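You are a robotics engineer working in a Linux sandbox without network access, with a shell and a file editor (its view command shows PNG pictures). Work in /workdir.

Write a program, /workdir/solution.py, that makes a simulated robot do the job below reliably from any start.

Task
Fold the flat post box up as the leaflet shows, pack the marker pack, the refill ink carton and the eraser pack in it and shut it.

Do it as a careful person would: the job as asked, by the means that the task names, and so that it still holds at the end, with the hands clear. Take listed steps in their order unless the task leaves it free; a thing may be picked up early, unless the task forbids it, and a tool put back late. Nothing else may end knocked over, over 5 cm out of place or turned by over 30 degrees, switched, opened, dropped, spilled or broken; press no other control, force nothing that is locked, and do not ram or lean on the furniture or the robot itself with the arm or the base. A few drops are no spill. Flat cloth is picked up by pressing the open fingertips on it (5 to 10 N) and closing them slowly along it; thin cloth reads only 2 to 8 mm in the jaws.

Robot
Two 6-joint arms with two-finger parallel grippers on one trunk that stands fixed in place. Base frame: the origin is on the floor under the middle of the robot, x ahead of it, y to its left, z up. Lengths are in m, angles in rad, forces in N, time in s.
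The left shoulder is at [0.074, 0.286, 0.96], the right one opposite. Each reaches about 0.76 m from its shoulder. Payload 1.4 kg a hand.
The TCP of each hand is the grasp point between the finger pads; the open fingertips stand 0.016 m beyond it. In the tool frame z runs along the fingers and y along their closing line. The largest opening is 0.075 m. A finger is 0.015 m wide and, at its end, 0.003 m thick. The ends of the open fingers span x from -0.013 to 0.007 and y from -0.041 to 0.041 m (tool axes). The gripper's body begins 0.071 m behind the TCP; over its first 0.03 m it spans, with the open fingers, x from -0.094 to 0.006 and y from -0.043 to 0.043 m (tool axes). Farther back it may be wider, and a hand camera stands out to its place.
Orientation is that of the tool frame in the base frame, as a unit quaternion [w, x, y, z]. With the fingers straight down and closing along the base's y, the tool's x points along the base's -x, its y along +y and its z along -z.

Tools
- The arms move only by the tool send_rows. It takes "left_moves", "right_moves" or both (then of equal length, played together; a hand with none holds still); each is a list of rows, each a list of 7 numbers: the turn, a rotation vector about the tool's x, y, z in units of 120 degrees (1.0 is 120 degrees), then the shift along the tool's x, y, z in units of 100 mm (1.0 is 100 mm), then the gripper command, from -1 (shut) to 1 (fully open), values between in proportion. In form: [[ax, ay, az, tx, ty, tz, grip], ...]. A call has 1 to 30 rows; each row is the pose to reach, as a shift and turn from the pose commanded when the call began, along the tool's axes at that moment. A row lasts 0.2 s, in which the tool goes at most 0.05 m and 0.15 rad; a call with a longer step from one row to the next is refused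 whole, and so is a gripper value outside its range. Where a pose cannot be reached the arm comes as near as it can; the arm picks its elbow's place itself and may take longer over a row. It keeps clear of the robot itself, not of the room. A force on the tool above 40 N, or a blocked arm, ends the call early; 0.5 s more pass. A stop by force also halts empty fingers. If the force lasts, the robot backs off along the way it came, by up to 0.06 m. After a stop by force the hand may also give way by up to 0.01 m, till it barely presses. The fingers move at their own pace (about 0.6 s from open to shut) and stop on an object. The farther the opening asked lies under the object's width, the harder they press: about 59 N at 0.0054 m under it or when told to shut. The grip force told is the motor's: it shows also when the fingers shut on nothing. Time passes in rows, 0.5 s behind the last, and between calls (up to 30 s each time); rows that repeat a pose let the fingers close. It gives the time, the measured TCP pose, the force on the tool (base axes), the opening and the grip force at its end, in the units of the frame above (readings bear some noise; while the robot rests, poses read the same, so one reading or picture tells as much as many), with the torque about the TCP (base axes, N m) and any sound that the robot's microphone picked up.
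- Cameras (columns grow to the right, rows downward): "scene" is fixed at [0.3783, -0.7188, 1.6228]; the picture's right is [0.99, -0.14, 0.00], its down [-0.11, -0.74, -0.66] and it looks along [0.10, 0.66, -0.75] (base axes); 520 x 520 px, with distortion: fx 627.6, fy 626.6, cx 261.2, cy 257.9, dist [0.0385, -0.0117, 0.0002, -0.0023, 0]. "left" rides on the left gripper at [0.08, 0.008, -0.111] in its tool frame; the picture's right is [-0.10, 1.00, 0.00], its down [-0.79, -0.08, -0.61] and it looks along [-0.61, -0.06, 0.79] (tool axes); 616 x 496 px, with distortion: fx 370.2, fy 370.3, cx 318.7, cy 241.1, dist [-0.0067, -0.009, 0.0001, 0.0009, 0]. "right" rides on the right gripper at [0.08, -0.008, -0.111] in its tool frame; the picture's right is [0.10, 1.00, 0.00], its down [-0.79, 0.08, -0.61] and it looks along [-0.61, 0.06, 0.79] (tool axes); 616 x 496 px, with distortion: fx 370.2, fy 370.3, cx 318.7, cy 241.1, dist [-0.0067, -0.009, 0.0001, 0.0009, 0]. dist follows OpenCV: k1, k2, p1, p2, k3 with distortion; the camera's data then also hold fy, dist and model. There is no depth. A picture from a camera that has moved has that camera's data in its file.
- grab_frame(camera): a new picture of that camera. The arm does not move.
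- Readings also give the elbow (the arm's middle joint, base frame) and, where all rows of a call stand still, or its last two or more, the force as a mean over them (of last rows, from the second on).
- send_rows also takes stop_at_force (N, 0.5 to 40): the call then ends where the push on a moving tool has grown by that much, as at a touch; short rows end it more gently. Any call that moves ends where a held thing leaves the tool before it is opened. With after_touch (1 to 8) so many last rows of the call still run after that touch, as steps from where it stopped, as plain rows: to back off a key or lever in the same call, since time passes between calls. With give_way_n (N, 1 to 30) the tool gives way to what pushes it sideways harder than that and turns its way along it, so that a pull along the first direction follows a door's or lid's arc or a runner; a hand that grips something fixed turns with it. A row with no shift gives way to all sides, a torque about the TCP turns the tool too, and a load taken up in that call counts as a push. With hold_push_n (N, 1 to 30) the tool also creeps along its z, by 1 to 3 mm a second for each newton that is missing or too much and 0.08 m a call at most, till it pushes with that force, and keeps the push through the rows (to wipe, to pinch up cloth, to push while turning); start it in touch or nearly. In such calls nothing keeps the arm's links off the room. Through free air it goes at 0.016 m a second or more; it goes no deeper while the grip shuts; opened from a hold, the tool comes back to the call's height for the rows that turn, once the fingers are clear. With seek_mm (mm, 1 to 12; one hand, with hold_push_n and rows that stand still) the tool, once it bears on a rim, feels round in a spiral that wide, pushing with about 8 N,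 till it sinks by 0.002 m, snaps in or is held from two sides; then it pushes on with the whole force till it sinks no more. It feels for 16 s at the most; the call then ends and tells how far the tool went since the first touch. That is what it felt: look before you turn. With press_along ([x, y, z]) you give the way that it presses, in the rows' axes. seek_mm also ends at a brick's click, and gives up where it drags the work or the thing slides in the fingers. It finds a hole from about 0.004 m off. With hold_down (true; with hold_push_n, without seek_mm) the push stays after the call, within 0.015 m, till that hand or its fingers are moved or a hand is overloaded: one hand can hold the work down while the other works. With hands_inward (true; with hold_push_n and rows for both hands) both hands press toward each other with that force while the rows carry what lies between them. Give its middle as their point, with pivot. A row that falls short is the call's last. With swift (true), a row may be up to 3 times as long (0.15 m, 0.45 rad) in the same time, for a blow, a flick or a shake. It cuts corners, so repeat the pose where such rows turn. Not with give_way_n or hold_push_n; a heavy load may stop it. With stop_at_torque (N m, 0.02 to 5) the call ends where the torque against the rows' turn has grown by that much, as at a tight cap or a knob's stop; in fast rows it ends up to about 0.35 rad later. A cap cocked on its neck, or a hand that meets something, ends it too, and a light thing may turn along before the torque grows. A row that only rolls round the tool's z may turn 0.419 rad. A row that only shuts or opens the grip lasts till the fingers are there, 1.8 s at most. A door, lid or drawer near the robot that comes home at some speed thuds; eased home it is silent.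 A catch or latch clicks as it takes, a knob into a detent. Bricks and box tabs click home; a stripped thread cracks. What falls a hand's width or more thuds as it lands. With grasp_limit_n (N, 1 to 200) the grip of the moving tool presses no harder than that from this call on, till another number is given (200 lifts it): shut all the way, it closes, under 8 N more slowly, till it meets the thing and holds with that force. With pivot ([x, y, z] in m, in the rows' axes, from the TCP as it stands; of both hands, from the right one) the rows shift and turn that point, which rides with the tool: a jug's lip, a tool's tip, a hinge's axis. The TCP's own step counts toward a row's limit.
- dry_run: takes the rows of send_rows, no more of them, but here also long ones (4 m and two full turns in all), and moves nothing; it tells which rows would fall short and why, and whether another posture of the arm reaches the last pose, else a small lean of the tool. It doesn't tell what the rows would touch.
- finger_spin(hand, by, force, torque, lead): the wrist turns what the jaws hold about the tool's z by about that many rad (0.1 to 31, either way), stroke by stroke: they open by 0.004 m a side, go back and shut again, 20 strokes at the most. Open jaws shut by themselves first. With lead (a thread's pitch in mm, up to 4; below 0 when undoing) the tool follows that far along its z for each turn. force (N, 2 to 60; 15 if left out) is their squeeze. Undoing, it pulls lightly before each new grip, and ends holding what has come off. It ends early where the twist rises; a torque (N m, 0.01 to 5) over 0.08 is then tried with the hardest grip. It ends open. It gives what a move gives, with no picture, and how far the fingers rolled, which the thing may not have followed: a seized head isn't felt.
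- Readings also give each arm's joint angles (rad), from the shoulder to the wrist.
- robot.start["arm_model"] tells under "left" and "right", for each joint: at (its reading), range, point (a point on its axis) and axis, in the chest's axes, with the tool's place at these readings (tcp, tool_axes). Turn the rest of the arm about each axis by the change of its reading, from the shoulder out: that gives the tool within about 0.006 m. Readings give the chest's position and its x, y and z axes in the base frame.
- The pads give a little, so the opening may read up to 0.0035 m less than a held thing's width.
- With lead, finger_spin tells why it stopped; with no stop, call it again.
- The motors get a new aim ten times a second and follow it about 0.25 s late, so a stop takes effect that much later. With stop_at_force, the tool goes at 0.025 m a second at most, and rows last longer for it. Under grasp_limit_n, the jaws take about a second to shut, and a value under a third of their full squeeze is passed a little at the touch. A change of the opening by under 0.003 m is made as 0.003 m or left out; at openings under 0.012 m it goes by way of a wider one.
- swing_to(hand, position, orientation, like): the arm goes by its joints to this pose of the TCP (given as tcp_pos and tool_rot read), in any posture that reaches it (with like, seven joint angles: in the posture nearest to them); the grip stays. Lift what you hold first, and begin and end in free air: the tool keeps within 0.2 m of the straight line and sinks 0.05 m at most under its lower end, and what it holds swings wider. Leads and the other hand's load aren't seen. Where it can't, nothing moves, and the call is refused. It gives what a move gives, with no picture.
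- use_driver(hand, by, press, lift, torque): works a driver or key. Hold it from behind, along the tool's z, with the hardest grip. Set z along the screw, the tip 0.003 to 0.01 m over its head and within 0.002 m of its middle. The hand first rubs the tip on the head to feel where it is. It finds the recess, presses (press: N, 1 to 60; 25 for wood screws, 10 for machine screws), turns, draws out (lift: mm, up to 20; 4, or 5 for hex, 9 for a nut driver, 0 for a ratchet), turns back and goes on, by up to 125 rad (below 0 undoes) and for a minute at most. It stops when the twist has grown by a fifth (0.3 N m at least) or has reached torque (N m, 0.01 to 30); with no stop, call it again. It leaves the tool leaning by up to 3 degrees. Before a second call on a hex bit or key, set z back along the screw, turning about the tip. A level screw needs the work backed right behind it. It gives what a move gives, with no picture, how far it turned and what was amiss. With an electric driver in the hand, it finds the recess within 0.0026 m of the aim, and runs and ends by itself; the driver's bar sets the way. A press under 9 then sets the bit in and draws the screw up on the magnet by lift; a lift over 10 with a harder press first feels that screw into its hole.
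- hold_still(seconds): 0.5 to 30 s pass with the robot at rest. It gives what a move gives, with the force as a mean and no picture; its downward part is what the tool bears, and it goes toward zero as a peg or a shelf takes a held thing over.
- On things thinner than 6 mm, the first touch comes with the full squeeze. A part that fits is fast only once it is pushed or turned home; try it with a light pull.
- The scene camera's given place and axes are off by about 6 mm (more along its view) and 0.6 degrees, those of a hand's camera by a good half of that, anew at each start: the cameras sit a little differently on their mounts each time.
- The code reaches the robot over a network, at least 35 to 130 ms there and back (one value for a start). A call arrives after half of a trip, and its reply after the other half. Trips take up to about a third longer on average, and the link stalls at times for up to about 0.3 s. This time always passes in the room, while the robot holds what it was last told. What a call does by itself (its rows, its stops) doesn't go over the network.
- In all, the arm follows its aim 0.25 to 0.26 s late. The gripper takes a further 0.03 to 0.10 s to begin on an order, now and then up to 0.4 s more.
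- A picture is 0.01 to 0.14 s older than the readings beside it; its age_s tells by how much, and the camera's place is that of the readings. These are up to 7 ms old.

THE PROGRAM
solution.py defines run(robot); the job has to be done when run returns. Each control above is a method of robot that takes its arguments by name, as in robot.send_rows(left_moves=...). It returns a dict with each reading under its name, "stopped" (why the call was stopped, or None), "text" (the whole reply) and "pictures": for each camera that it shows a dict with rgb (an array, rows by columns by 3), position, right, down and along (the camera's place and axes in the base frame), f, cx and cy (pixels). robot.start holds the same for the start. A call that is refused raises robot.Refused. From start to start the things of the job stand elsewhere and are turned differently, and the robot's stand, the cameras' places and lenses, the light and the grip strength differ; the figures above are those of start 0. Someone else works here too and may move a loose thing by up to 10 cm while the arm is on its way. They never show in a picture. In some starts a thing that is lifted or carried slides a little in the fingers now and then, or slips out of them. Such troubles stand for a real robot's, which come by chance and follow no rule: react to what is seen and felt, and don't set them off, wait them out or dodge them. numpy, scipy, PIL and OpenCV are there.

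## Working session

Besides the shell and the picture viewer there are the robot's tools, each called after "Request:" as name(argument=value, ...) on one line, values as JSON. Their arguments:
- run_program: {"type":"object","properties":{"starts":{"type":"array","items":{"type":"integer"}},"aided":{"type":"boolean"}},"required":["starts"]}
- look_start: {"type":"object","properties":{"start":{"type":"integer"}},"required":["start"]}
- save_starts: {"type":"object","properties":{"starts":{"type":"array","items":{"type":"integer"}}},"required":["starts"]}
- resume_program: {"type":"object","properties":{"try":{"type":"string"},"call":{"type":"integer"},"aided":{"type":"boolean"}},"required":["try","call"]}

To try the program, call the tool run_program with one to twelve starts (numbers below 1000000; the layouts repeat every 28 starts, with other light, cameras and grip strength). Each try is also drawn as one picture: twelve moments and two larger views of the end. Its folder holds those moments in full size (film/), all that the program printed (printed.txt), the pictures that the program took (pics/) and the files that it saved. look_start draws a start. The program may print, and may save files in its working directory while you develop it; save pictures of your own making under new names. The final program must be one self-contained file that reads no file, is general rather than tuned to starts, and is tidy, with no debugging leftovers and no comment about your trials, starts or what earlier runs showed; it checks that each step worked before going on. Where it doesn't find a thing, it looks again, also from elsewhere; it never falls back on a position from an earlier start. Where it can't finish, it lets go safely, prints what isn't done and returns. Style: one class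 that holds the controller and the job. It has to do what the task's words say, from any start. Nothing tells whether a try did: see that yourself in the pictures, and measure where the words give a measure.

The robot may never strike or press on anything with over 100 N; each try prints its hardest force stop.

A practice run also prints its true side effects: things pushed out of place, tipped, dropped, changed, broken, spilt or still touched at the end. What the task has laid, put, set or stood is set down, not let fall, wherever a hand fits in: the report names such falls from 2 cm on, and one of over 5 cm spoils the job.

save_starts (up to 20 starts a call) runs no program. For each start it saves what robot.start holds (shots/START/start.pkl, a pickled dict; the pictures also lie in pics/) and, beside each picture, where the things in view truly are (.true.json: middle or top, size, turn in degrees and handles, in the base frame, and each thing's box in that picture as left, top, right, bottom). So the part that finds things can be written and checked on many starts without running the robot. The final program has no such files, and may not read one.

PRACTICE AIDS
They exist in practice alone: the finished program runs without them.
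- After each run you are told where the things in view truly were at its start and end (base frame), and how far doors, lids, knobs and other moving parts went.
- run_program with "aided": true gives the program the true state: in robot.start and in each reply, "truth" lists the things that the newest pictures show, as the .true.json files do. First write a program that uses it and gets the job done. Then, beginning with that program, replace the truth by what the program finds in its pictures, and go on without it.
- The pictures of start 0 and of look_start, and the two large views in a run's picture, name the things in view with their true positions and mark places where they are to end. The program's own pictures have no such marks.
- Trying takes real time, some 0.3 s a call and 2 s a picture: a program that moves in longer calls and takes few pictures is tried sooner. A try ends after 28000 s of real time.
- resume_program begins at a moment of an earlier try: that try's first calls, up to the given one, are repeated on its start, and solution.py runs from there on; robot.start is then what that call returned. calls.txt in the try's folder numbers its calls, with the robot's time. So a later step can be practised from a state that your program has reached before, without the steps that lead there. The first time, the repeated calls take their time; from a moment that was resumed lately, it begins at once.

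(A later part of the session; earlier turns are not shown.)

```bash
cd /workdir && cat src/a_paths.py
```

```text
# ---------------------------------------------------------------- strokes of the hands
# Each function gives named lists of waypoints in the box frame for tool axes R.

# One way to do a step; holds are the ways in which the other hand may keep the blank still meanwhile,
# and sequels those in which it may finish the step while the first hand stays where its strokes end.
Way = namedtuple("Way", "name hand strokes keys cost holds sequels")
Hold = namedtuple("Hold", "point R force opening shut", defaults=(0, 0))
HOVER = 55.0
LAST = {"front": "inner", "back": "flap"}  # the panels that end these two chains
PRISE = 9.0  # the push that lifts a flat edge
COUNTER = 0.3  # share of a push that the holding hand leans against
PACE = {"rock": 5, "prise": 5, "enter": 4, "hold": 9, "bend": 8, "roll": 8, "stand": 8, "press": 4, "release": 16}  # mm a row
AJAR = 85, 55, 57  # back wall, lid and flap when the tucking begins
GRIP_HEIGHT, GRIP_FORCE = 6.0, 14.0  # of the fingertips on the goods
SLOTS = dict(zip(GOODS, (((14, 0), (25, 0)), ((-21, 39), (-23, 39)), ((-22, -44), (-23, -33)))))  # on the way down, at rest
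PRESSING = [stance(heading, pitch, lean) for heading in range(0, 360, 30)
            for pitch, lean in ((0, 0), (30, 0), (0, 30), (0, -30), (25, 30), (25, -30), (48, 0))]


def press_holds(points, force):
    return [Hold((*point[:2], CARD), R, force, 0) for point in points for R in PRESSING]


def grip_holds(points, force, heading=0):
    return [Hold(point, stance(heading + flip, pitch), force, 36)
            for point in points for flip in (0, 180) for pitch in (-25, 0, 20, 40)]


FRONT_GRIPS = grip_holds([(-58, v, 28) for v in (-55, 0, 55)], 8, 90)
SIDE_GRIPS = grip_holds([(u, 92 * s, 25) for u in (-15, 15) for s in SIDE.values()], 18)
RIM_PRESSES = [Hold((-55.5, v, 53), rot(V, -42) @ stance(heading, pitch), 15, 8, 8)  # clear of the closing lid
               for v in (-40, 0, 40) for heading in (90, -90) for pitch in (0, 15, 30)]
BASE_PRESSES = [hold for hold in press_holds([(20, v) for v in (-30, 0, 30)], 21)  # clear of the upright lid
                if ((BODY_BALLS[:, :3] - TIP * UP) @ hold.R[0] + BODY_BALLS[:, 3]).max() < 50]


def key_poses(strokes):
    """A few of the poses that the strokes pass through, with the forces and the openings there."""
    path = sum(strokes.values(), [])
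    keys = [shifted(path[0], UP * HOVER)]
    for T, effort in path:
        if all(np.abs(T - key)[:3].max(0) @ [40, 40, 40, 1] + 3 * np.abs(effort - other)[1:4].max() > 22 for key, other in keys):
            keys.append((T, effort))
    poses, efforts = map(np.array, zip(*keys))
    return poses, efforts[:, 1:4], efforts[:, 0]


def hinge_line(name, along):
    """A point on the hinge of a flat panel, the hinge's axis, the way out and how far the edge is."""
    _, point, axis, _ = PANELS[name]
    out, outline = np.cross(UP, axis), PANELS[LAST.get(name, name)][3]
    return point + along * np.abs(axis), axis, out, dot(outline - point[:2], out[:2]).max()


def holding(point, R, force, opening, shut):
    """Takes a standing wall between the fingers, or sets their tips on the card, and presses down."""
    def at(height, opening, force=0):
        return aim(R, point + height * UP, opening, -UP * force, lead=lowest(R))

    return {"hold": [at(3, opening), at(3, shut)] + [at(0, shut)] * (3 if opening > shut else 1) + [at(0, shut, force)],
            "release": [at(0, shut), at(2, opening), at(4, opening), at(6, opening), shifted(at(6, opening), -60 * R[:, 2])]}


def swinging(which, end, R):
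    """Sweeps an ear between the fingers, pinches it and turns it round its corner, nearly up to its side."""
    away, inward = (-U if end == "front" else U), -SIDE[which] * V

    def turned(angle, opening, height=31, far=46, aside=0):
        Q = rot(np.cross(away, inward), angle)
        return aim(Q @ R, 58.3 * away - 91.5 * inward + Q @ (away * far - inward * aside) + height * UP, opening, lead=lowest(R))

    return {"grip": [turned(26, OPEN, far=11, aside=6), turned(26, 44, far=32), turned(26, 16), turned(26, 0), turned(26, 0)],
            "swing": [turned(angle, 0) for angle in np.linspace(26, 163, 12)] + [turned(163, 0)],
            "release": [turned(angle, 0) for angle in np.linspace(163, 90, 5)]
            + [turned(90, 24), turned(90, 24), turned(90, 24, 75)]}


def folded(name, **angles):
    """Pose of a panel when the hinges have these angles."""
    return panel_poses([angles.get(hinge, 0) for hinge in HINGES])[NAMES.index(name)]


def with_finger(R, side, point, opening, force=(0, 0, 0)):
    """A waypoint with the tip of the finger that lies toward that side at the point."""
    across = R[:, 1] * np.sign(R[:, 1] @ side)
    return aim(R, point - across * opening / 2, opening, force, np.asarray(point), lowest(R))


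def prising(name, along, R):
    """A finger's heel slides along the table against the edge of a flat panel. As the finger rocks
    onto its toe it takes the edge up; then it swivels under it and rises till the crease gives."""
    hinge, axis, out, length = hinge_line(name, along)

    def at(inside, height, push, down, pitch=0, swivel=8, lean=11):
        Q = rot(UP, swivel * np.sign(np.cross(R[:, 0], out)[2])) @ rot(axis, -lean) @ R @ rot(V, -pitch)
        heel = hinge * [1, 1, 0] + out * (length - inside) + UP * (height + max(0, (HEEL - TOE) * Q[2, 0]))
        return aim(Q, heel - 22 * Q[:, 1] * np.sign(Q[:, 1] @ out), 44, -push * out - down * UP, heel, HEEL)

    rises = [at(3 + 0.7 * height ** 2 / length, height, np.interp(height, (20, 35, 100), (18, 13, 6)),
                np.interp(height, (0, 15), (8, -150 / length)), 26, -10, 24) for height in length * np.array([0, 0.15, 0.4, 0.7])]
    return {"push": [at(-7, 5, 0, 0), at(-7, 0, 0, 3), at(0, 0, 9, 4), at(0, 0, 18, 9)],
            "rock": [at(0, 0, 18, 9), at(0, 0, 18, 9, 26)], "prise": rises}


def bending(name, along, R, now):
    """A finger's pad lifts the edge of a side, gets behind it and bends it so far over that it
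    springs back to upright."""
    hinge, axis, out, length = hinge_line(name, along)

    def at(angle, force=(0, 0, 0), drop=0.0, outside=0.0):
        point = hinge + rot(axis, angle) @ (out * length - UP * CARD / 2) - drop * rot(axis, max(angle, 80)) @ out
        return with_finger(rot(axis, -np.interp(angle, (20, 90), (22, 0))) @ R, out, point + out * outside,
                           np.interp(angle, (30, 90), (44, 34)), force)

    def behind(angle, force=5.0):
        way = rot(axis, angle) @ (UP - out * np.interp(angle, (30, 90), (1.2, 0.15)))
        return at(angle, way * force, np.interp(angle, (95, 130), (15, 12)))

    return {"enter": [at(now, drop=-5, outside=14), at(now, drop=15, outside=14), at(now, drop=15)],
            "bend": [behind(angle) for angle in (32, 50, 70, 90, 110, 128, 145, 158) if angle > now + 4],
            "release": [behind(133, 2.5), behind(108, 1), at(78, drop=10, outside=4), shifted(at(78, outside=4), 40 * UP)]}


def rolling(along, R, front, now):
    """The back of one finger pushes the upper half of the front wall over and down; the other
    finger backs the wall, and the jaws squeeze both halves together."""
    def behind(front, over, opening, force=0, shift=(0, 0, 0)):
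        point = apply(chained("inner", front, 0.6 * over, 0.4 * over), (-144, along, 0))
        return with_finger(R, U, point + shift, opening, rot(V, front + 0.8 * over) @ UP * force)

    def backing(u, z, opening, force):
        return with_finger(rot(V, -33) @ R, -U, (u, along, z), opening, force * U)

    if now > 80:
        enter = [backing(-112, 26, OPEN, 0), backing(-85, 30, OPEN, 2), backing(-63, 37, OPEN, 7), backing(-63, 37, 36, 7)]
    else:
        enter = [behind(front, now, 60, shift=(-30, 0, 0)), behind(front, now, 60, shift=(-8, 0, 0)),
                 behind(70, now + 8, 60, 3, (-4, 0, 0))]
        enter += [behind(90, over, 66, 7) for over in (20, 45, 70, 95) if over > now + 15]
    return {"bend": enter, "roll": [behind(90, 118, 36 if now > 80 else 56, 9), behind(90, 135, 30, 9)],
            "squeeze": [aim(R, np.array([u, along, 16]), opening, -force * UP, lead=lowest(R))
                        for u, opening, force in ((-50, 28, 7), (-54, 18, 5), (-58, 0, 2), (-58, 0, 2), (-58, 0, 2))]}


def pinched(name, along, R, first, second, angle, force=(0, 0, 0), opening=0):
    """A waypoint with the last panel of a chain between the fingers."""
    hinge, _, out, _ = hinge_line(name, along)
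    T = chained(name, first, second, angle)
    tilt = Rotation.align_vectors([T[:3, 2]], [-out])[0].as_matrix()
    return aim(tilt @ R, apply(T, hinge + 24 * out), opening, force, lead=lowest(R))


def pinching(name, along, R, first, second, now):
    """Brings one finger under the last panel of a chain, and pinches it."""
    hinge, _, out, length = hinge_line(name, along)
    slope = now + (first + second) * ("wing" not in name)
    angle = now - slope + np.interp(slope, (0, 70, 125), (42, 70, 125))
    shut = [pinched(name, along, R, first, second, angle, opening=opening) for opening in (14, 0, 0)]

    def under(far):
        u, v, z = apply(chained(name, first, second, now), hinge + far * out - 13 * UP)
        return with_finger(shut[0][0][:3, :3], out, (u, v, max(z, 0)), 44, -3 * UP * (z < 0))

    return [under(length + 20), under(length - 6)] + shut


def withdrawing(rest):
    return [rest] + [shifted(rest, -far * rest[0][:3, 2], 36) for far in (0, 4, 60)]


def erecting(along, R, *now):
    """Pulls the front wall upright by its inner half."""
    def held(front, over, force=0):
        return pinched("inner", along, R, front, over / 2, over / 2, rot(V, front) @ (UP - 0.6 * U) * force)

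    return {"grip": pinching("inner", along, R, *now), "bend": [held(25, 30, 5), held(60, 15, 5), held(88, 6, 6)],
            "release": withdrawing(held(50, 25))}


def lifting(along, R, *now):
    """Pulls the lid up taut by its flap, which bends the crease of the back wall, then turns the flap in."""
    def held(back, lid, flap, pull=0, press=0):
        return pinched("flap", along, R, back, lid, flap, rot(-V, back + lid) @ U * pull - press * UP)

    return {"grip": pinching("flap", along, R, *now),
            "raise": [held(18, 30, 0, 2), held(22, 50, 0, 5), held(58, 17, 0, 8), held(58, 17, 0, 8)],
            "turn": [held(40, 20, 0), held(10, 12, 60, press=3), held(0, 0, 112, press=5), held(0, 0, 112, press=5)],
            "release": withdrawing(held(5, 7, 60))}


def pulling(name, along, R, back, lid, now):
    """Pinches a wing of the raised lid and turns it up while it lays the lid down. Then
    one fingertip stands on the lid, and the other closes on the panel and presses it nearly flat."""
    hinge, axis, out, _ = hinge_line(name, along)

    def standing(angle, force, height=0, lever=32):
        span, rise = 58 - lever * np.cos(np.radians(183 - angle)), 32 * np.sin(np.radians(183 - angle)) - 2.2
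        return with_finger(rot(axis, np.degrees(np.arctan2(rise, span))) @ R, -out, hinge - 58 * out + UP * (CARD / 2 + height),
                           np.hypot(span, rise), -force * UP - 3.5 * out * (height < 10))

    return {"grip": pinching(name, along, R, back, lid, now),
            "pull": [pinched(name, along, R, back * share, lid * share, max(angle, now), -force * UP)
                     for share, angle, force in ((0.7, 65, 3), (0.35, 85, 5), (0, 112, 5))],
            "bend": [standing(75, 1, 7)],
            "stand": [standing(75, 5), standing(75, 20)],
            "press": [standing(angle, 20) for angle in (100, 120, 135, 150, 170)] + [standing(178, 20, lever=40)] * 3,
            "release": [standing(140, 14), standing(80, 4), standing(80, 0, 65)]}


def shutting(along, R, back, lid):
    """The shut fingers lift the lid by its front corner, then push low on it, so that the back wall
    stands up before the lid comes down. Later one stands on the table and the other is a fence for the box."""
    def at(back, lid, far, force=0.0, drag=0.3, shift=(0, 0, 0)):
        Q, (u, v, z) = rot(V, 36) @ R, apply(folded("lid", back=back, lid=lid), (109.6 + far, along, 0)) + shift
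        return aim(Q, np.array([u, v, max(z, 2)]), 0, rot(-V, back + lid) @ (UP + U * drag) * force, lead=lowest(Q))

    def behind(u, z, opening=OPEN, force=0, tilt=18):
        return with_finger(rot(V, tilt) @ R, U, (u, along, z), opening, -force * (UP + 0.2 * U))

    if back + lid < 65:
        strokes = {"enter": [at(back, lid, 113, shift=(40, 0, 10)), at(back, lid, 113, shift=(26, 0, -16)),
                             at(back, lid, 113, 1, -0.5, (-4, 0, -16))],
                   "raise": [at(max(back, 35), max(lid, 25), 85, 2), at(65, max(lid, 22), 38, 3)]}
    else:
        strokes = {"enter": [at(back, lid, 30, shift=(45, 0, 20)), at(back, lid, 22, shift=(14, 0, 0))],
                   "raise": [at(80, lid, 22, 4)]}
    return {**strokes, "bend": [at(90, max(lid, 28), 36, 6), at(90, max(lid, 45), 38, 7)],
            "slide": [at(90, max(lid, 45), 46, 4), at(87, max(lid, 50), 54, 3, -0.3)],
            "leave": [behind(55, 100, 0, tilt=36), behind(166, 48)],
            "fence": [behind(166, 12), behind(138, 7), behind(138, 0), behind(138, 0, force=18)]}


def tucking(along, R):
    """The front fingertip turns the flap in till it lies against its pad, and takes it down behind the
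    front wall, while the rear one keeps the lid from rising. The pad leaves outward, as it would pull
    the flap up again. Then the rear finger presses the lid home."""
    def front(point, tilt, inward=0.0, down=0.0, opening=55):
        return with_finger(rot(V, -tilt) @ R, -U, point + along * V, opening, np.array([inward, 0, -down]))

    def rear(z, down=0.0):
        return with_finger(R, U, (-28, along, z), 66, -down * UP)

    return {"touch": [front(flap_spot(*AJAR) + 16 * UP, 18), front(flap_spot(*AJAR) + (1, 0, -4), 18, 0.5, 1.5)],
            "catch": [front(flap_spot(85, 61, 66), 18, 0.5, 3)],
            "bend": [front((-52, 0, 87), 9, 3, 4), front((-42, 0, 82), 1, 5, 5), front((-38, 0, 77), -1, 5.5, 5),
                     front((-41, 0, 66), 6, 5.5, 5), front((-44, 0, 51), 15, 5, 6)],
            "hop": [front((-58, 0, 52), 15, 0, 3, 66), front((-72, 0, 54), 15, opening=74), front((-88, 0, 70), 15, opening=74), rear(92)],
            "press": [rear(70, 2), rear(50, 5), rear(50, 9)], "release": [rear(z) for z in (52, 58, 120)]}


def pressing(along, R):
    """The fingertips lie across the top of the doubled front wall and press on it, harder and harder."""
    def at(height, force=0):
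        return aim(R, np.array([-56.5, along, 52 + height]), 5, force * (0.15 * U - UP), lead=lowest(R))

    return {"land": [at(12), at(0, 4)], "press": [at(0, force) for force in (12, 16, 21)]}


def chained(name, first, second, angle):
    """Pose of a panel that hangs on two others, for the angles of the three hinges."""
    parent = PANELS[name][0]
    return folded(name, **{PANELS[parent][0]: first, parent: second, name: angle})


def way_of(name, hand, strokes, cost=0.0, holds=(), sequels=()):
    return Way(name, hand, strokes, key_poses(strokes), cost, holds, sequels)


def picking(name, R):
    """Takes one of the goods across its width, in its own frame."""
    def at(z, opening):
        return aim(R, (GRIP_HEIGHT + z + abs(R[2, 1]) * wide / 2.5) * UP, opening)

    wide, nod = GOODS[name][1] + 22, min(-np.degrees(R[2, 0]), 28)
    return {"view": [aim(R @ rot(V, nod), unit(R[:, 0] * U) * (25 + 2.4 * nod) + 80 * UP, OPEN)],
            "reach": [at(42, OPEN), at(26, wide), at(0, wide)], "grip": [at(0, 0)] * 3, "lift": [at(95, 0)]}


def placing(name, R):
    """Lowers one of the goods clear of the walls, shifts it to its place and sets it down."""
    def at(place, z, opening=0, force=0):
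        return aim(R, np.array([*place, CARD + GRIP_HEIGHT + z]), opening, -force * UP)

    (entry, rest), loose = SLOTS[name], GOODS[name][1] + 7
    return {"lower": [at(entry, 55), at(entry, 5), at(rest, 2), at(rest, 0, 0, 2)],
            "release": [at(rest, 0, loose)] * 3 + [at(rest, 22, loose), at(entry, 60, loose), at((0, 0), 95, OPEN)]}


def firmness(hand, points):
    """A stretched arm presses less firmly; this counts like room."""
    return np.interp(np.linalg.norm(points[..., :2] - (60, 300 * SIDE[hand]), axis=-1), (590, 625, 640, 740), (50, 16, 8, 0))


def flap_spot(back, lid, flap):
    """The place on the flap's outside by which it is tucked in."""
    return apply(chained("flap", back, lid, flap), (246, 0, 0))
```

```bash
cd /workdir && cat src/b_control.py src/c_vision.py
```

```text
# Parts of the estimated state. Each arm has six joint offsets, a shift of its base (2), a shift
# of its tool (3) and the sag of its wrist; the scene camera has a shift and a turn.
PLACE, FOLDS = slice(0, 3), slice(3, 17)
ERRORS = {"scene": slice(17, 23), "left": slice(23, 35), "right": slice(35, 47)}
# Places to which the box may be moved, as steps in x, y and heading from where it lies.
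STEP, MOST_STEPS = np.array([25, 25, 12]), np.array([12, 16, 16])
ARMS_APART = np.array([-3, 8])  # least gap between the arms as they are and as they are commanded
# How far a detour takes the first joint, the middle ones and the last toward their parked angles.
DETOURS = [(0, 0, 0), (0, 1, 0), (0.4, 0, 0), (0.3, 0.5, 0), (0.5, 0.5, 1), (1, 0, 0)]
VERTICAL = np.array([0, 0, 1, 0, 0, 0])
MATCH = 0.4  # the box counts as seen if this share of its edges is found
ARM_DOUBT = [0.7, 1, 1, 3, 3, 3, 7, 5, 1.5, 1.5, 1.5, 1]


class BoxPacker:
    """The controller and the job."""

    def __init__(self, robot):
        self.robot, self.reading = robot, robot.start
        self.state = np.zeros(47)
        self.state[[ERRORS[hand].stop - 1 for hand in SIDE]] = 1.8
        self.doubt = np.diag(np.r_[[8, 8, 2], [0.3] * 14, [7] * 3, [0.7] * 3, ARM_DOUBT * 2] ** 2)
        self.sent, self.joints, self.effort, self.lag, self.extra, self.settled = ({} for _ in range(6))
        for hand in SIDE:
            self.effort[hand] = np.r_[OPEN, np.zeros(6)]
            self.rebase(hand)
            self.settled[hand] = 4
        self.mount = {h: inv(self.sent[h]) @ told_pose(robot.start["pictures"][h]) for h in SIDE}
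        self.mount_error = {hand: np.zeros(3) for hand in SIDE}
        self.mount_shifts = {hand: [] for hand in SIDE}
        self.ground = np.full((*MAP_SIZE, 3), 500.0)
        self.tray, self.goods, self.packed, self.picture, self.guesses = None, {}, set(), None, ()
        self.helper, self.hold, self.load, self.clicks = None, None, (), 0

    # ------------------------------------------------------------ what is known

    @property
    def box(self):
        return on_table(*self.state[PLACE])

    def angle(self, hinge):
        return self.state[FOLDS][HINGES.index(hinge)]

    def panel(self, name):
        return panel_poses(self.state[FOLDS])[NAMES.index(name)]

    def forget(self, index, value, spread):
        self.doubt[index], self.doubt[:, index] = 0, 0
        self.state[index], self.doubt[index, index] = value, spread ** 2

    def expect(self, hinge, angle=None, spread=15.0):
        """Notes what an action should have done to a hinge."""
        self.forget(FOLDS.start + HINGES.index(hinge), self.angle(hinge) if angle is None else angle,
                    spread)

    def expect_folds(self, spread, **angles):
        """An angle may come with a spread of its own."""
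        for hinge, angle in angles.items():
            self.expect(hinge, *np.r_[angle, spread][:2])

    def expect_place(self, spread=8.0, place=None):
        """Notes that the box may have moved."""
        for i, value in enumerate(self.state[PLACE].copy() if place is None else place):
            self.forget(i, value, spread if i < 2 else spread / 2.5)

    def read_joints(self, hand):
        return np.delete(self.reading[hand + "_joint angles"], 2)

    def opening(self, hand):
        return self.reading[hand + "_gripper_width"] * 1000

    def joint_error(self, hand, q, errors):
        T, J = forward(hand, q)
        weight = np.r_[-UP, np.cross(T[:3, :3] @ [-30, 0, -110], -UP)] @ J / 400
        return np.radians(errors[:6] + errors[11] * weight * [0, 0, 0, 1, 1, 0])

    def true_pose(self, hand, q, errors=None):
        """Where the tool really is when the motors read q."""
        errors = self.state[ERRORS[hand]] if errors is None else errors
        T = forward(hand, q + self.joint_error(hand, q, errors))[0]
        return pose(p=(*errors[6:8], 0)) @ T @ pose(p=errors[8:11])

    def motor_angles(self, hand, T):
        errors = self.state[ERRORS[hand]]
        q = solve(hand, pose(p=(*-errors[6:8], 0)) @ T @ pose(p=-errors[8:11]))[0]
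        return q - self.joint_error(hand, q, errors)

    def tool(self, hand):
        """Measured pose of the tool in the box frame."""
        return inv(self.box) @ self.true_pose(hand, self.read_joints(hand))

    # ------------------------------------------------------------ moving

    def rebase(self, hand):
        """The robot has taken the pose at which it stopped for its command."""
        self.joints[hand], self.lag[hand], self.extra[hand] = self.read_joints(hand), np.zeros(6), np.zeros(6)
        self.sent[hand], self.settled[hand] = forward(hand, self.joints[hand])[0], 0
        self.effort[hand] = np.r_[self.effort[hand][0], np.zeros(6)]

    def settle(self, hand):
        """Learns from where a free arm has come to rest what its command and its friction are."""
        q, lead = self.read_joints(hand), self.lag[hand] * DEAD_BAND - DROOP
        self.settled[hand] = 1 if np.abs(q - self.joints[hand]).max() > 0.05 else self.settled[hand] + 1
        self.sent[hand] = blend(self.sent[hand], forward(hand, q + lead)[0], 1 / min(self.settled[hand], 4))
        self.lag[hand] = np.clip((solve(hand, self.sent[hand])[0] + DROOP - q) / DEAD_BAND, -1, 1)
        self.joints[hand], self.extra[hand] = q, np.zeros(6)

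    def send(self, steps):
        """One call of rows, from lists of (commanded pose, joint angles, effort)."""
        rows = {}
        for hand, todo in steps.items():
            changes = [(inv(self.sent[hand]) @ T, effort[0]) for T, _, effort in todo]
            rows[hand + "_moves"] = [np.r_[turn_of(T) / 120, T[:3, 3] / 100, np.clip(2 * opening / OPEN - 1, -1, 1)].tolist()
                                     for T, opening in changes]
        try:
            self.reading = self.robot.send_rows(**rows)
        except self.robot.Refused as refusal:
            self.log("REFUSED", str(refusal)[:150])
            for hand in steps:
                self.joints[hand] = self.read_joints(hand)
            return False
        self.clicks += str(self.reading.get("heard")).count("click")
        short = re.search(r"out of reach\D*(\d+)", self.reading["text"])
        for hand, todo in steps.items():
            if self.reading["stopped"] and not short:
                self.rebase(hand)
            elif not short or int(short[1]) > 1:
                self.sent[hand], self.joints[hand], self.effort[hand] = todo[int(short[1]) - 2 if short else -1]
        return not (short or self.reading["stopped"])

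    def limit_grip(self, hand, force=200):
        row = [0] * 6 + [min(2 * self.effort[hand][0] / OPEN - 1, 1)]
        self.reading = self.robot.send_rows(**{hand + "_moves": [row]}, grasp_limit_n=force)

    def play(self, tracks):
        """Sends lists of (joint angles, effort), leading the soft joints by what friction and the
        wanted force take. Returns whether the robot got through them."""
        steps, origins = {hand: [] for hand in tracks}, []
        for i in range(min(map(len, tracks.values()))):
            goals, parts = {}, 1
            for hand, track in tracks.items():
                q, effort = track[i]
                self.lag[hand] = np.clip(self.lag[hand] + (q - self.joints[hand]) / 0.004, -1, 1)
                lead = self.lag[hand] * DEAD_BAND - DROOP + effort[1:] @ forward(hand, q)[1] / STIFFNESS
                lead += self.extra[hand] * min(np.linalg.norm(effort[1:4]) / 3.5, 1)
                self.joints[hand], self.effort[hand] = q, effort
                before = steps[hand][-1][0] if steps[hand] else self.sent[hand]
                goals[hand] = before, forward(hand, np.clip(q + lead, LOWEST, HIGHEST))[0]
                change = inv(before) @ goals[hand][1]
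                parts = max(parts, np.linalg.norm(change[:3, 3]) / 48, np.linalg.norm(turn_of(change)) / 8.3)
            origins += [i] * int(np.ceil(parts))
            for hand, (before, goal) in goals.items():
                steps[hand] += [(blend(before, goal, f), self.joints[hand], self.effort[hand])
                                for f in np.linspace(0, 1, int(np.ceil(parts)) + 1)[1:]]
        for i in range(0, len(origins), 30):
            if not self.send({hand: todo[i:i + 30] for hand, todo in steps.items()}):
                # A panel that gives way between the fingers ends the call too; that is no reason to stop.
                row = re.search(r"row (\d+).*left the tool", self.reading["text"])
                return bool(row) and self.play({hand: track[origins[i + int(row[1]) - 1]:] for hand, track in tracks.items()})
        return True

    def move(self, paths, step=12.0, frame=None):
        """Takes hands through waypoints in straight lines; the frame is the box's unless given."""
        frame = self.box if frame is None else frame
        now = {hand: (self.true_pose(hand, self.joints[hand]), self.effort[hand]) for hand in paths}
        tracks = {hand: [] for hand in paths}
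        for i in range(max(map(len, paths.values()))):
            goals, parts = {}, 1
            for hand, path in paths.items():
                T, effort = path[min(i, len(path) - 1)]
                goals[hand] = frame @ T, np.r_[effort[0], (effort[1:].reshape(2, 3) @ frame[:3, :3].T).ravel()]
                change, more = inv(now[hand][0]) @ goals[hand][0], goals[hand][1] - now[hand][1]
                parts = max(parts, np.linalg.norm(change[:3, 3]) / step, np.linalg.norm(more[1:4]) * 3 / step,
                            np.linalg.norm(turn_of(change)) / min(6, step / 2), abs(more[0]) / 20)
            for hand, (T, effort) in goals.items():
                start, before = now[hand]
                tracks[hand] += [(self.motor_angles(hand, blend(start, T, f)), before + (effort - before) * f)
                                 for f in np.linspace(0, 1, int(np.ceil(parts)) + 1)[1:]]
            now = goals
        return self.play(tracks)

    def insist(self, hand, times=1, most=75.0, axes=1):
        """Leads an arm that pushes and is held back by as much more as it lacks on these axes, up to a limit."""
        q = self.joints[hand]
        J = forward(hand, q)[1]
        for _ in range(times):
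            lack = axes * (J @ (q - self.read_joints(hand)))
            if np.linalg.norm(lack[:3]) < 3:
                break
            extra = self.extra[hand] + np.linalg.solve(J, lack)
            self.extra[hand] = extra * min(1, most / np.linalg.norm(J[:3] @ extra))
            if not self.play({hand: [(q, self.effort[hand])]}):
                return False
        return True

    def room(self, points):
        """Distances from the table's front edge, from anything on the table, and from tall things."""
        cell = np.clip((points[..., :2] - MAP_CORNER) / CELL + 0.5, 0, np.array(MAP_SIZE) - 1).astype(int)
        return np.moveaxis(self.ground[cell[..., 0], cell[..., 1]], -1, 0)

    def clearance(self, balls):
        """Distance from the table and what stands about."""
        radius, height = balls[..., 3], balls[..., 2] - TABLE
        _, low, tall = self.room(balls)
        table = height + np.where(np.arange(radius.shape[-1]) < 2 * len(FINGER_BALLS), 100, 10)
        return (np.min([table, tall + height / 5, np.hypot(low, np.maximum(height - 25, 0))], 0) - radius).min(-1)

    def box_balls(self, box):
        rows = EDGES[::4]
        poses = box @ panel_poses(self.state[FOLDS])[rows[:, 0].astype(int)]
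        return np.einsum("nij,nj->ni", poses, np.c_[rows[:, 1:3], np.ones((len(rows), 2))])

    def raised(self, hand, T, height):
        """The pose at that height, pointing outward as far as the wrist needs it."""
        axis = np.cross(unit(np.r_[T[:2, 3] - [60, 300 * SIDE[hand]], 0]), UP)
        poses = np.array([pose(rot(axis, tilt) @ T[:3, :3], (*T[:2, 3], height)) for tilt in range(0, 70, 10)])
        return poses[np.argmax(np.minimum(solve(hand, poses)[1], min(0.15, solve(hand, T)[1])))]

    def route(self, hand, goal, opening):
        """Poses that lead to the goal, and by how much they come nearer to things than they should."""
        start, other = self.true_pose(hand, self.joints[hand]), OTHER[hand]
        shift = np.r_[self.state[ERRORS[hand]][6:8], 0, 0]
        other_arm = np.vstack([arm_balls(other, self.true_pose(other, self.joints[other]), self.effort[other][0])[1],
                               arm_balls(other, self.sent[other], self.effort[other][0])[1] + shift + (0, 0, 0, 8)])
        box, best = self.box_balls(self.box), (None, np.inf)
        for detour, height in product(DETOURS, (0, 90, 140, 200, 270)):
            ends = [start, goal]
            if height:
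                ends = [self.raised(hand, T, max(T[2, 3], TABLE + height)) for T in ends]
            stops = [solve(hand, T)[0] for T in ends]
            if any(detour):
                stops[1:1] = [q + (PARKED - q) * np.repeat(detour, (1, 4, 1)) for q in stops]
            poses = [blend(start, ends[0], f) for f in np.linspace(0, 1, int(ends[0][2, 3] - start[2, 3] + 69) // 35)]
            for a, b in zip(stops, stops[1:]):
                poses += [forward(hand, q)[0] for q in np.linspace(a, b, int(np.abs(b - a).max() / 0.1) + 2)[1:]]
            poses += [blend(ends[1], goal, f) for f in np.linspace(0, 1, int(ends[1][2, 3] - goal[2, 3]) // 35 + 2)[1:]]
            margin, balls = arm_balls(hand, np.array(poses), opening)
            room = np.array([self.clearance(balls), off_body(balls - shift), gap(balls, other_arm) - 10, gap(balls, box),
                             margin * 300 + 15])
            lack = (np.minimum(room[:, [0, -1]].min(1), 15)[:, None] - room).max()
            if lack < best[1]:
                best = poses, lack
            if lack < 1:
                break
        return best

    def travel(self, hand, waypoint, frame=None):
        """Goes to a waypoint through free air. Returns whether the hand got there."""
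        goal, opening = (self.box if frame is None else frame) @ waypoint[0], waypoint[1][0]
        before = self.effort[hand][0]
        poses, lack = self.route(hand, goal, max(opening, before))
        if lack > 5 and not self.hold and frame is not None and self.route(OTHER[hand], forward(OTHER[hand], PARKED)[0], OPEN)[1] < 5:
            self.park(OTHER[hand])
            poses, lack = self.route(hand, goal, max(opening, before))
        if lack > 15:
            self.log("NO WAY", hand, round(lack))
            return False
        poses[-1:] = [blend(poses[-2], goal, f) for f in (0.55, 0.85, 1)]
        arrived = self.play({hand: [(self.motor_angles(hand, T), np.r_[opening if i else before, np.zeros(6)])
                                    for i, T in enumerate(poses[1:])]})
        self.settle(hand)
        return arrived

    def park(self, hand):
        if np.abs(self.joints[hand] - PARKED).max() > 0.15:
            self.travel(hand, (forward(hand, PARKED)[0], [OPEN]), np.eye(4))

    def set_jaws(self, hand, *openings):
        self.play({hand: [(self.joints[hand], np.r_[opening, self.effort[hand][1:]]) for opening in np.repeat(openings, 2)]})
< truncated lines 270-352 >
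... [1, -1])
                                for k in (-4, -2, 0, 2, 4)], 0)
            votes.append(cv2.blur(cv2.dilate(strength, np.ones((3, 3), "u1")), (3, 3)) - 0.25 * small[..., 4])
        votes = np.pad(votes, ((0, 0), (1, 1), (1, 1)))

        def score(points, along, outward):
            pixels = project(picture, camera, points)
            normals = (project(picture, camera, points + along) - pixels)[..., ::-1] * [1, -1]
            normals *= np.sign(dot(project(picture, camera, points + outward) - pixels, normals))[..., None]
            way = np.round(np.arctan2(normals[..., 1], normals[..., 0]) * 8 / np.pi).astype(int) % 16
            cell = np.clip((pixels + 0.5) // shrink + 1, 0, np.array(votes.shape[:0:-1]) - 1).astype(int)
            return votes[way, cell[..., 1], cell[..., 0]].sum(-1)

        def known_cuts():
            *edges, panel = visible_cuts(on_table(*guess[PLACE]) @ panel_poses(guess[FOLDS]), camera[:3, 3])
            return [values[~CARRIED[panel][:, unsure].any(1)] for values in edges]

        guess, spread = self.state[:FOLDS.stop].copy(), np.sqrt(np.diag(self.doubt))
        unsure = spread[FOLDS] > 4
        if spread[:2].max() > 3:
            points, along, outward = known_cuts()
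            steps = np.arange(-2.5 * spread[0], 2.5 * spread[0] + 1, max(2.5, spread[0] / 8))
            shifts = np.array([(x, y, 0) for x in steps for y in steps])
            best, start = -np.inf, guess[PLACE].copy()
            for turn in np.arange(-2.5 * spread[2], 2.5 * spread[2] + 0.5, max(1.3, spread[2] / 6)):
                T = about(self.box[:3, 3], UP, turn)
                total = 2 * score(apply(T, points[::2]) + shifts[:, None], along[::2] @ T[:3, :3].T, outward[::2] @ T[:3, :3].T)
                total -= dot(shifts, shifts) / spread[0] ** 2 + (turn / spread[2]) ** 2
                if total.max() > best:
                    best, guess[PLACE] = total.max(), start + shifts[total.argmax()] + UP * turn
        for k in np.flatnonzero(unsure):
            i, unsure[k] = FOLDS.start + k, False
            angles = self.state[i] + np.arange(-3 * spread[i], 3 * spread[i] + 1, 1.5 if CARRIED[:, k].sum() > 3 else 2.5)
            totals = []
            for guess[i] in angles:
                totals.append(score(*known_cuts()) - 0.3 * ((guess[i] - self.state[i]) / spread[i]) ** 2)
            guess[i] = angles[np.argmax(totals)]
        return guess

    def fit(self, picture):
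        """Updates the state from the cut edges in a picture. Returns how well each point on them matches."""
        start, errors = self.camera_pose(picture), ERRORS[picture["camera"]]
        features = self.features(picture, start)
        if features is None:
            return np.zeros(1)
        # The fit works on the box's state and a small motion of the camera.
        link = np.vstack([np.eye(FOLDS.stop, len(self.state)), np.zeros((6, len(self.state)))])
        for i, nudge in enumerate(np.eye(errors.stop - errors.start) * 0.1):
            change = inv(start) @ self.camera_pose(picture, self.state[errors] + nudge)
            link[-6:, errors.start + i] = np.r_[change[:3, 3], turn_of(change)] / 0.1
        noise = np.r_[[1e-4] * FOLDS.stop, np.array([0.5] * 3 + [0.02] * 3) * (1 if "joints" in picture else 0.02)]
        prior = link @ self.doubt @ link.T + np.diag(noise)
        stiffness = np.linalg.inv(prior)
        delta = np.r_[self.rough_fit(picture, start, features) - self.state[:FOLDS.stop], np.zeros(6)]
        for width in (20, 12, 7, 4, 2.5, 1.5, 1, 1)[0 if np.trace(prior[-3:, -3:]) > 4 else 3:]:
            now, camera = self.state[:FOLDS.stop] + delta[:-6], start @ pose(rot(delta[-3:]), delta[-6:-3])
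            poses = on_table(*now[PLACE]) @ panel_poses(now[FOLDS])
            edges = visible_cuts(poses, camera[:3, 3])
            shown = sample(features[..., 4], project(picture, camera, edges[0])[None])[0] > 0.99
            if shown.sum() < 30:
                return np.zeros(1)
            points, along, outward, panel = (values[shown] for values in edges)
            pixels, normals = edge_normals(picture, camera, points, along)
            normals *= np.sign(dot(project(picture, camera, points + outward) - pixels, normals))[:, None]
            offsets = np.arange(-2 * width - 5, 2 * width + 5.01, 0.5)
            profile = np.mean([sample(features, project(picture, camera, points + k * along)[:, None]
                                      + offsets[:, None] * normals[:, None]) for k in (-1.5, 0, 1.5)], 0)
            strength = edge_strength(profile[:, 3:-7], profile[:, 7:-3])
            peaks = (strength[:, 1:-1] >= strength[:, :-2]) & (strength[:, 1:-1] > strength[:, 2:])
            peaks = peaks * np.minimum(strength[:, 1:-1] / 0.15, 1) ** 2 * profile[:, :-12, 3]
            slope = np.stack([dot(project(picture, camera, points + 0.1 * e) - pixels, normals) / 0.1
                              for e in np.eye(3)], 1)
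            pivots = [(poses[0, :3, 3], UP)]
            pivots += [(apply(T, PANELS[h][1]), T[:3, :3] @ PANELS[h][2]) for h, T in zip(HINGES, poses[1:])]
            pivots += [(camera[:3, 3], -axis) for axis in camera[:3, :3].T]
            turns = np.radians([dot(slope, np.cross(axis, points - origin)) for origin, axis in pivots]).T
            J = np.c_[slope[:, :2], turns[:, 0], turns[:, 1:-3] * CARRIED[panel], -slope @ camera[:3, :3], turns[:, -3:]]
            variance = width ** 2 + 0.3 * dot(slope, slope)
            change = np.zeros_like(delta)
            for _ in range(4):
                weights = peaks * np.exp(-0.5 * (offsets[6:-6] - (J @ change)[:, None]) ** 2 / variance[:, None])
                misses = weights @ offsets[6:-6] / (weights.sum(1) + 1e-9)
                match = weights.sum(1) / (weights.sum(1) + 0.15)
                share = np.bincount(panel, match, len(NAMES)) / (np.bincount(panel, None, len(NAMES)) + 2)
                pull = J.T * (match * (share[panel] > 0.3) / variance / 4)
                change = np.linalg.solve(pull @ J + stiffness, pull @ misses - stiffness @ delta)
            delta += change
        if match.mean() < MATCH:
            return np.zeros(1)
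        gain = self.doubt @ link.T @ stiffness
        self.state += gain @ delta
        self.doubt -= gain @ (prior - np.linalg.inv(pull @ J + stiffness)) @ gain.T
        self.doubt = (self.doubt + self.doubt.T) / 2
        return match

    def look(self, camera, *guesses):
        """Fits the box to a new picture, from whichever guess at its hinges suits that best, and
        searches farther round if none suits well. Returns the share of the edges found, or 0."""
        picture = self.picture = self.grab(camera)
        if camera in SIDE and picture["opening"] > 25 and len(self.mount_shifts[camera]) < 7:
            self.mount_shifts[camera].append(self.measure_mount(picture))
            self.mount_error[camera] = np.median(self.mount_shifts[camera], 0)
        before = self.state, self.doubt

        def attempt(guess, moved=False):
            self.state, self.doubt = map(np.copy, before)
            self.expect_folds(13, **guess)
            if moved:
                self.expect_place(42)
            match = self.fit(picture)
            return (match - MATCH).sum() * (0.6 if moved else 1) - 8 * moved - 1.5 * (guess in guesses[1:]), match.mean(), guess, self.state, self.doubt

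        best = max(map(attempt, guesses or [{}]), key=itemgetter(0))
        if best[1] < 0.6:
            best = max(best, attempt(best[2], True), key=itemgetter(0))
        _, match, _, self.state, self.doubt = best
        self.match = match
        return match

    def top_view(self, pictures):
        """Colours of the map's cells, each from the scene picture in which the arms are farthest from
        it or else from a hand's, and whether they are seen at all."""
        views, rooms = [], []
        for picture, mask in pictures:
            pixels = project(picture, self.camera_pose(picture), MAP)
            views.append(sample(cv2.GaussianBlur(picture["rgb"].astype("f4"), (0, 0), 1.0), pixels))
            room = sample(np.pad(distance_transform_edt(mask)[4:-4, 4:-4], 4).astype("f4"), pixels)
            rooms.append(np.minimum(room, 9.5) if picture["camera"] in SIDE else room)
        return np.choose(np.argmax(rooms, 0)[..., None], views), np.max(rooms, 0) > 9

    def find_blank(self, view, seen):
        """The blank is warm in colour like the table, but less red."""
        r, g, b = cv2.split(view)
        warm, green = seen & (r > 1.08 * b + 4), (g - r) / (g + r + 10)
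        wood = np.percentile(green[warm], 35)
        evidence = warm * np.clip((green - wood) / 0.06, 0, 1)
        self.expect_place(6, best_place(evidence, [panel[3] for panel in PANELS.values()], range(-180, 180, 4)))

    def map_table(self, view, shown, seen):
        """Finds the table's front edge and the tray; whatever else is not bare wood may be tall."""
        r, g, b = cv2.split(view)
        blank = stamp([panel[3] for panel in PANELS.values()], self.state[PLACE]) > 0
        warmth = (r - b) / (r + b + 10)
        warm = (warmth > np.median(warmth[blank & seen]) - 0.1) & (r > 0.3 * np.median(r[blank & seen]))
        edge = MAP[..., 0] - MAP[np.argmax((warm & seen).sum(1) > 0.6 * seen.sum(1) + 10), 0, 0]
        felt = ~warm & (edge > 0) & (g > 1.15 * r) & (g < np.median(g[blank & seen]))
        evidence = shown * (felt + 2 * sum(painted(view, name) for name in GOODS) - 0.5 * warm)
        self.tray = best_place(evidence, [rectangle(*TRAY)], range(0, 180, 5))
        tray = distance_from(stamp([rectangle(*TRAY)], self.tray) > 0)
        other = binary_fill_holes(seen & ~warm & ~blank & (edge > 40) & (tray > 40))
        tall = distance_from(binary_opening(other, iterations=4))
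        self.ground = np.dstack([edge, np.minimum(tray, tall), tall])

    def survey(self):
        """Looks at the table with the arms in several postures, and finds the blank and the free room."""
        def view(camera):
            picture = self.grab(camera)
            return picture, self.unhidden(picture, self.camera_pose(picture))

        for swings in ((-0.85, 0.3), (-0.5, 0.5), (-1.1, 0.0)):
            views = []
            for swing in swings:
                for hand in SIDE:
                    self.travel(hand, (forward(hand, np.r_[swing, PARKED[1:]])[0], [OPEN]), np.eye(4))
                views.append(view("scene"))
            self.find_blank(*self.top_view(views))
            seen = [self.look(camera) for camera in ERRORS]
            if np.count_nonzero(seen) > 1:
                return self.map_table(*self.top_view(views + [view(hand) for hand in SIDE]), self.top_view(views)[1])
        raise RuntimeError("could not find the flat box")

    def lying(self, places):
        """Frames under goods that lie at these places: on the tray, or else on the card or the table."""
        T = on_table(*np.transpose(places))
        on_tray = (np.abs(apply(inv(on_table(*self.tray)), T[..., :3, 3])) < np.array(TRAY) / 2 + 15).all(-1)
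        T[..., 2, 3] += TRAY[2] if on_tray.mean() > 0.5 else CARD
        return T

    def spot(self, name, picture):
        """Fits one of the goods to the pixels that have its colour or are white. Returns whether it was seen."""
        camera, rgb = self.camera_pose(picture), cv2.GaussianBlur(picture["rgb"].astype("f4"), (0, 0), 0.7)
        shown = self.unhidden(picture, camera)
        paint = (painted(rgb, name) * shown).astype("f4")
        edge, _, tall = self.room(MAP)
        heat = cv2.GaussianBlur(sample(paint, project(picture, camera, MAP + 18 * UP)) * (edge > 0) * (tall > 0), (0, 0), 5)
        if heat.max() < 0.07:
            return False
        place = np.r_[MAP[np.unravel_index(heat.argmax(), MAP_SIZE)][:2], 0]
        around = rgb[cv2.dilate(paint, np.ones((41, 41))) > cv2.dilate(paint, np.ones((9, 9)))]
        pale = rgb[..., 2] > np.maximum(min(1.35 * np.median(around[:, 2]), 235), 0.87 * rgb[..., 1])
        pale &= ~np.any([painted(rgb, other) for other in GOODS], 0)
        evidence = shown * cv2.morphologyEx(np.select([paint > 0, pale], [1, 0.4], -0.5), cv2.MORPH_CLOSE, np.ones((3, 3)))
        for reach, turn, count in ((GOODS[name][0] / 4, 90, 19), (12, 15, 7), (6, 7, 7), (3, 3, 7), (1.5, 1.5, 7)):
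            steps = np.linspace(-reach, reach, 7)
            places = place + np.array(list(product(steps, steps, np.linspace(-turn, turn, count))))
            corners = np.einsum("nij,kj->nki", self.lying(places)[:, :3], np.c_[CORNERS * GOODS[name], np.ones(8)])
            total, _ = coverage(evidence, project(picture, camera, corners))
            place = places[total.argmax()]
        visible, area = coverage(shown, project(picture, camera, corners[[total.argmax()]]))
        if total.max() < 0.24 * max(visible[0], area[0] / 2):
            return False
        self.goods[name] = place
        return True

    def peer(self, hand, point):
        """Brings a hand's camera over a point on the table."""
        base = np.array([60, 300 * SIDE[hand]])
        out = point[:2] - base
        T = pose(stance(np.degrees(np.arctan2(out[1], out[0]))), (*base + unit(out) * np.clip(np.hypot(*out) - 70, 240, 430), 0))
        self.park(OTHER[hand])
        self.travel(hand, (self.raised(hand, T, TABLE + 190), [OPEN]), np.eye(4))

    def refind(self, *guesses):
        """Looks for the box with the arms out of the way, and then from above."""
        self.hands_off()
        for hand in SIDE:
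            self.park(hand)
        self.expect_place()
        guesses = guesses or ({}, *self.guesses)
        seen = self.look("scene", *guesses)
        for hand in sorted(SIDE, key=lambda hand: -SIDE[hand] * self.box[1, 3]):
            self.peer(hand, self.box[:3, 3])
            if self.look(hand, *guesses):
                return
        if not seen:
            raise RuntimeError("lost sight of the box")

    def inspect(self, hand, panel, *guesses):
        """Looks at what a step has made of a panel's hinges; from elsewhere too if that stays in doubt."""
        hinges, self.guesses = CARRIED[NAMES.index(panel)], list(filter(None, guesses))
        self.expect_place()
        for camera in (hand, "scene"):
            if self.look(camera, *guesses) > 0.55 and hinges @ self.doubt[FOLDS, FOLDS] @ hinges < 36:
                return
        self.refind(*guesses)

    def seek(self, name):
        """Looks for one of the goods over the tray, round the box and all over the table."""
        for point in (self.goods.get(name, self.tray), self.box[:3, 3], self.tray):
            for hand in sorted(SIDE, key=lambda hand: -SIDE[hand] * point[1]):
                self.peer(hand, point)
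                if self.spot(name, self.grab(hand)) or self.spot(name, self.grab("scene")):
                    return
        raise RuntimeError("could not find the " + name)
```

```bash
cd /workdir && sed -n 1,85p src/c_vision.py
```

```text
    # ------------------------------------------------------------ seeing the box

    def grab(self, camera):
        picture = dict(self.robot.grab_frame(camera=camera)["pictures"][camera], camera=camera)
        if camera in SIDE:
            picture["joints"] = solve(camera, told_pose(picture) @ inv(self.mount[camera]))[0]
            picture["opening"] = self.opening(camera)
        return picture

    def camera_pose(self, picture, errors=None):
        camera = picture["camera"]
        errors = self.state[ERRORS[camera]] if errors is None else errors
        if camera not in SIDE:
            return told_pose(picture) @ pose(rot(errors[3:]), errors[:3])
        return (self.true_pose(camera, picture["joints"], errors) @ pose(p=self.mount_error[camera])
                @ self.mount[camera])

    def measure_mount(self, picture):
        """How far a hand's camera sits off its told place, from the outline of the fingers."""
        points, along = [], []
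        for s in (-1, 1):
            for a, b, count in zip(FINGER, FINGER[1:], (10, 5, 2, 10, 8)):
                points += list((np.linspace(a, b, count + 2)[1:-1] + V * picture["opening"] / 2) * [1, s, 1])
                along += [unit(b - a) * [s, 1, s]] * count
        points, mount, shift = np.array(points), self.mount[picture["camera"]], np.zeros(3)
        red = cv2.GaussianBlur(picture["rgb"][..., 0].astype("f4"), (0, 0), 0.7)
        for reach in (24, 16, 10, 6, 4, 3, 2):
            pixels, normals = edge_normals(picture, mount, points - shift, np.array(along))
            offsets = np.arange(-reach - 1, reach + 1.01, 0.25)
            profile = sample(red, pixels[:, None] + offsets[:, None] * normals[:, None])
            found = pixels + normals * offsets[4:-4][(profile[:, 8:] - profile[:, :-8]).argmax(1), None]
            shift = least_squares(lambda d: dot(project(picture, mount, points - d) - found, normals),
                                  shift, loss="soft_l1", f_scale=reach / 6).x
        return shift

    def unhidden(self, picture, camera):
        """Mask of the pixels that the arms don't cover."""
        mask = np.ones(picture["rgb"].shape[:2], "u1")
        for hand in SIDE:
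            if hand == picture["camera"]:
                mount = pose(p=self.mount_error[hand]) @ self.mount[hand]
                finger = np.vstack([(-60, 0, -60), FINGER, (TOE, 25, -56), (-40, 25, -60)]) + V * picture["opening"] / 2
                body = [(-1, -62, -61), (-1, 62, -61), (-1, 62, -120), (-1, -62, -120)]
                for outline in (finger, finger * [1, -1, 1], body, *self.load):
                    cv2.fillPoly(mask, [project(picture, mount, outline).astype("i4")], 0)
                continue
            balls = arm_balls(hand, self.box @ self.tool(hand), self.opening(hand))[1]
            balls = np.vstack([balls, np.linspace(balls[-2], 2 * balls[-1] - balls[-2], 7)])  # down the upper arm
            for ball, pixel in zip(balls, project(picture, camera, balls[:, :3])):
                if np.abs(pixel).max() < 1500:
                    radius = 1.1 * ball[3] * picture["f"] / max(apply(inv(camera), ball[:3])[2], 20)
                    cv2.circle(mask, (int(pixel[0]), int(pixel[1])), int(radius), 0, -1)
        return cv2.erode(mask, np.ones((7, 7), "u1"))

    def features(self, picture, camera):
        """Per pixel: brightness, two tints, likeness to the card, and whether it is unhidden."""
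        r, g, b = cv2.split(cv2.GaussianBlur(picture["rgb"].astype("f4"), (0, 0), 0.7))
        mask = self.unhidden(picture, camera).astype("f4")
        layers = np.dstack([g, (g - r) / (g + r + 30), (b - g) / (b + g + 30), mask])
        poses = self.box @ panel_poses(self.state[FOLDS])[EDGES[:, 0].astype(int)]
        faces = np.einsum("nij,nj->ni", poses[:, :3], np.c_[EDGES[:, 1:3] - 20 * EDGES[:, 3:5], np.ones((len(EDGES), 2))])
        seen = sample(layers, project(picture, camera, faces)[None])[0]
        seen = seen[(seen[:, 3] > 0.99) & (seen[:, 0] > 25) & (seen[:, 0] < 245)]
        if len(seen) < 20:
            return None
        card = np.median(seen[seen[:, 1] >= np.percentile(seen[:, 1], 30)], 0)
        layers = (layers[..., :3] - card[:3]) / [card[0], 0.17, 0.33]
        like = np.exp(-0.5 * (layers[..., 1] / 0.2) ** 2 - 0.5 * (layers[..., 2] / 0.25) ** 2)
        like *= np.clip((layers[..., 0] + 0.7) / 0.2, 0, 1)
        return np.dstack([layers, like, mask]).astype("f4")

    def rough_fit(self, picture, camera, features):
        """Searches the place of the box, then hinge after hinge, as far as they are in doubt."""
        shrink = 2 if picture["camera"] in SIDE else 1
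        small = cv2.resize(features, None, fx=1 / shrink, fy=1 / shrink, interpolation=cv2.INTER_AREA)
        grid = np.dstack(np.meshgrid(np.arange(small.shape[1]), np.arange(small.shape[0])))
        votes = []
        for angle in np.arange(16) * np.pi / 8:
            normal = np.array([np.cos(angle), np.sin(angle)])
            strength = edge_strength(sample(small, grid - normal), sample(small, grid + normal))
            strength = np.minimum(strength / 0.25, 1) ** 2 * sample(small[..., 3], grid - 2 * normal)
            strength = np.mean([sample(strength.astype("f4"), grid + k * normal[::-1] * [1, -1])
                                for k in (-4, -2, 0, 2, 4)], 0)
            votes.append(cv2.blur(cv2.dilate(strength, np.ones((3, 3), "u1")), (3, 3)) - 0.25 * small[..., 4])
        votes = np.pad(votes, ((0, 0), (1, 1), (1, 1)))
```

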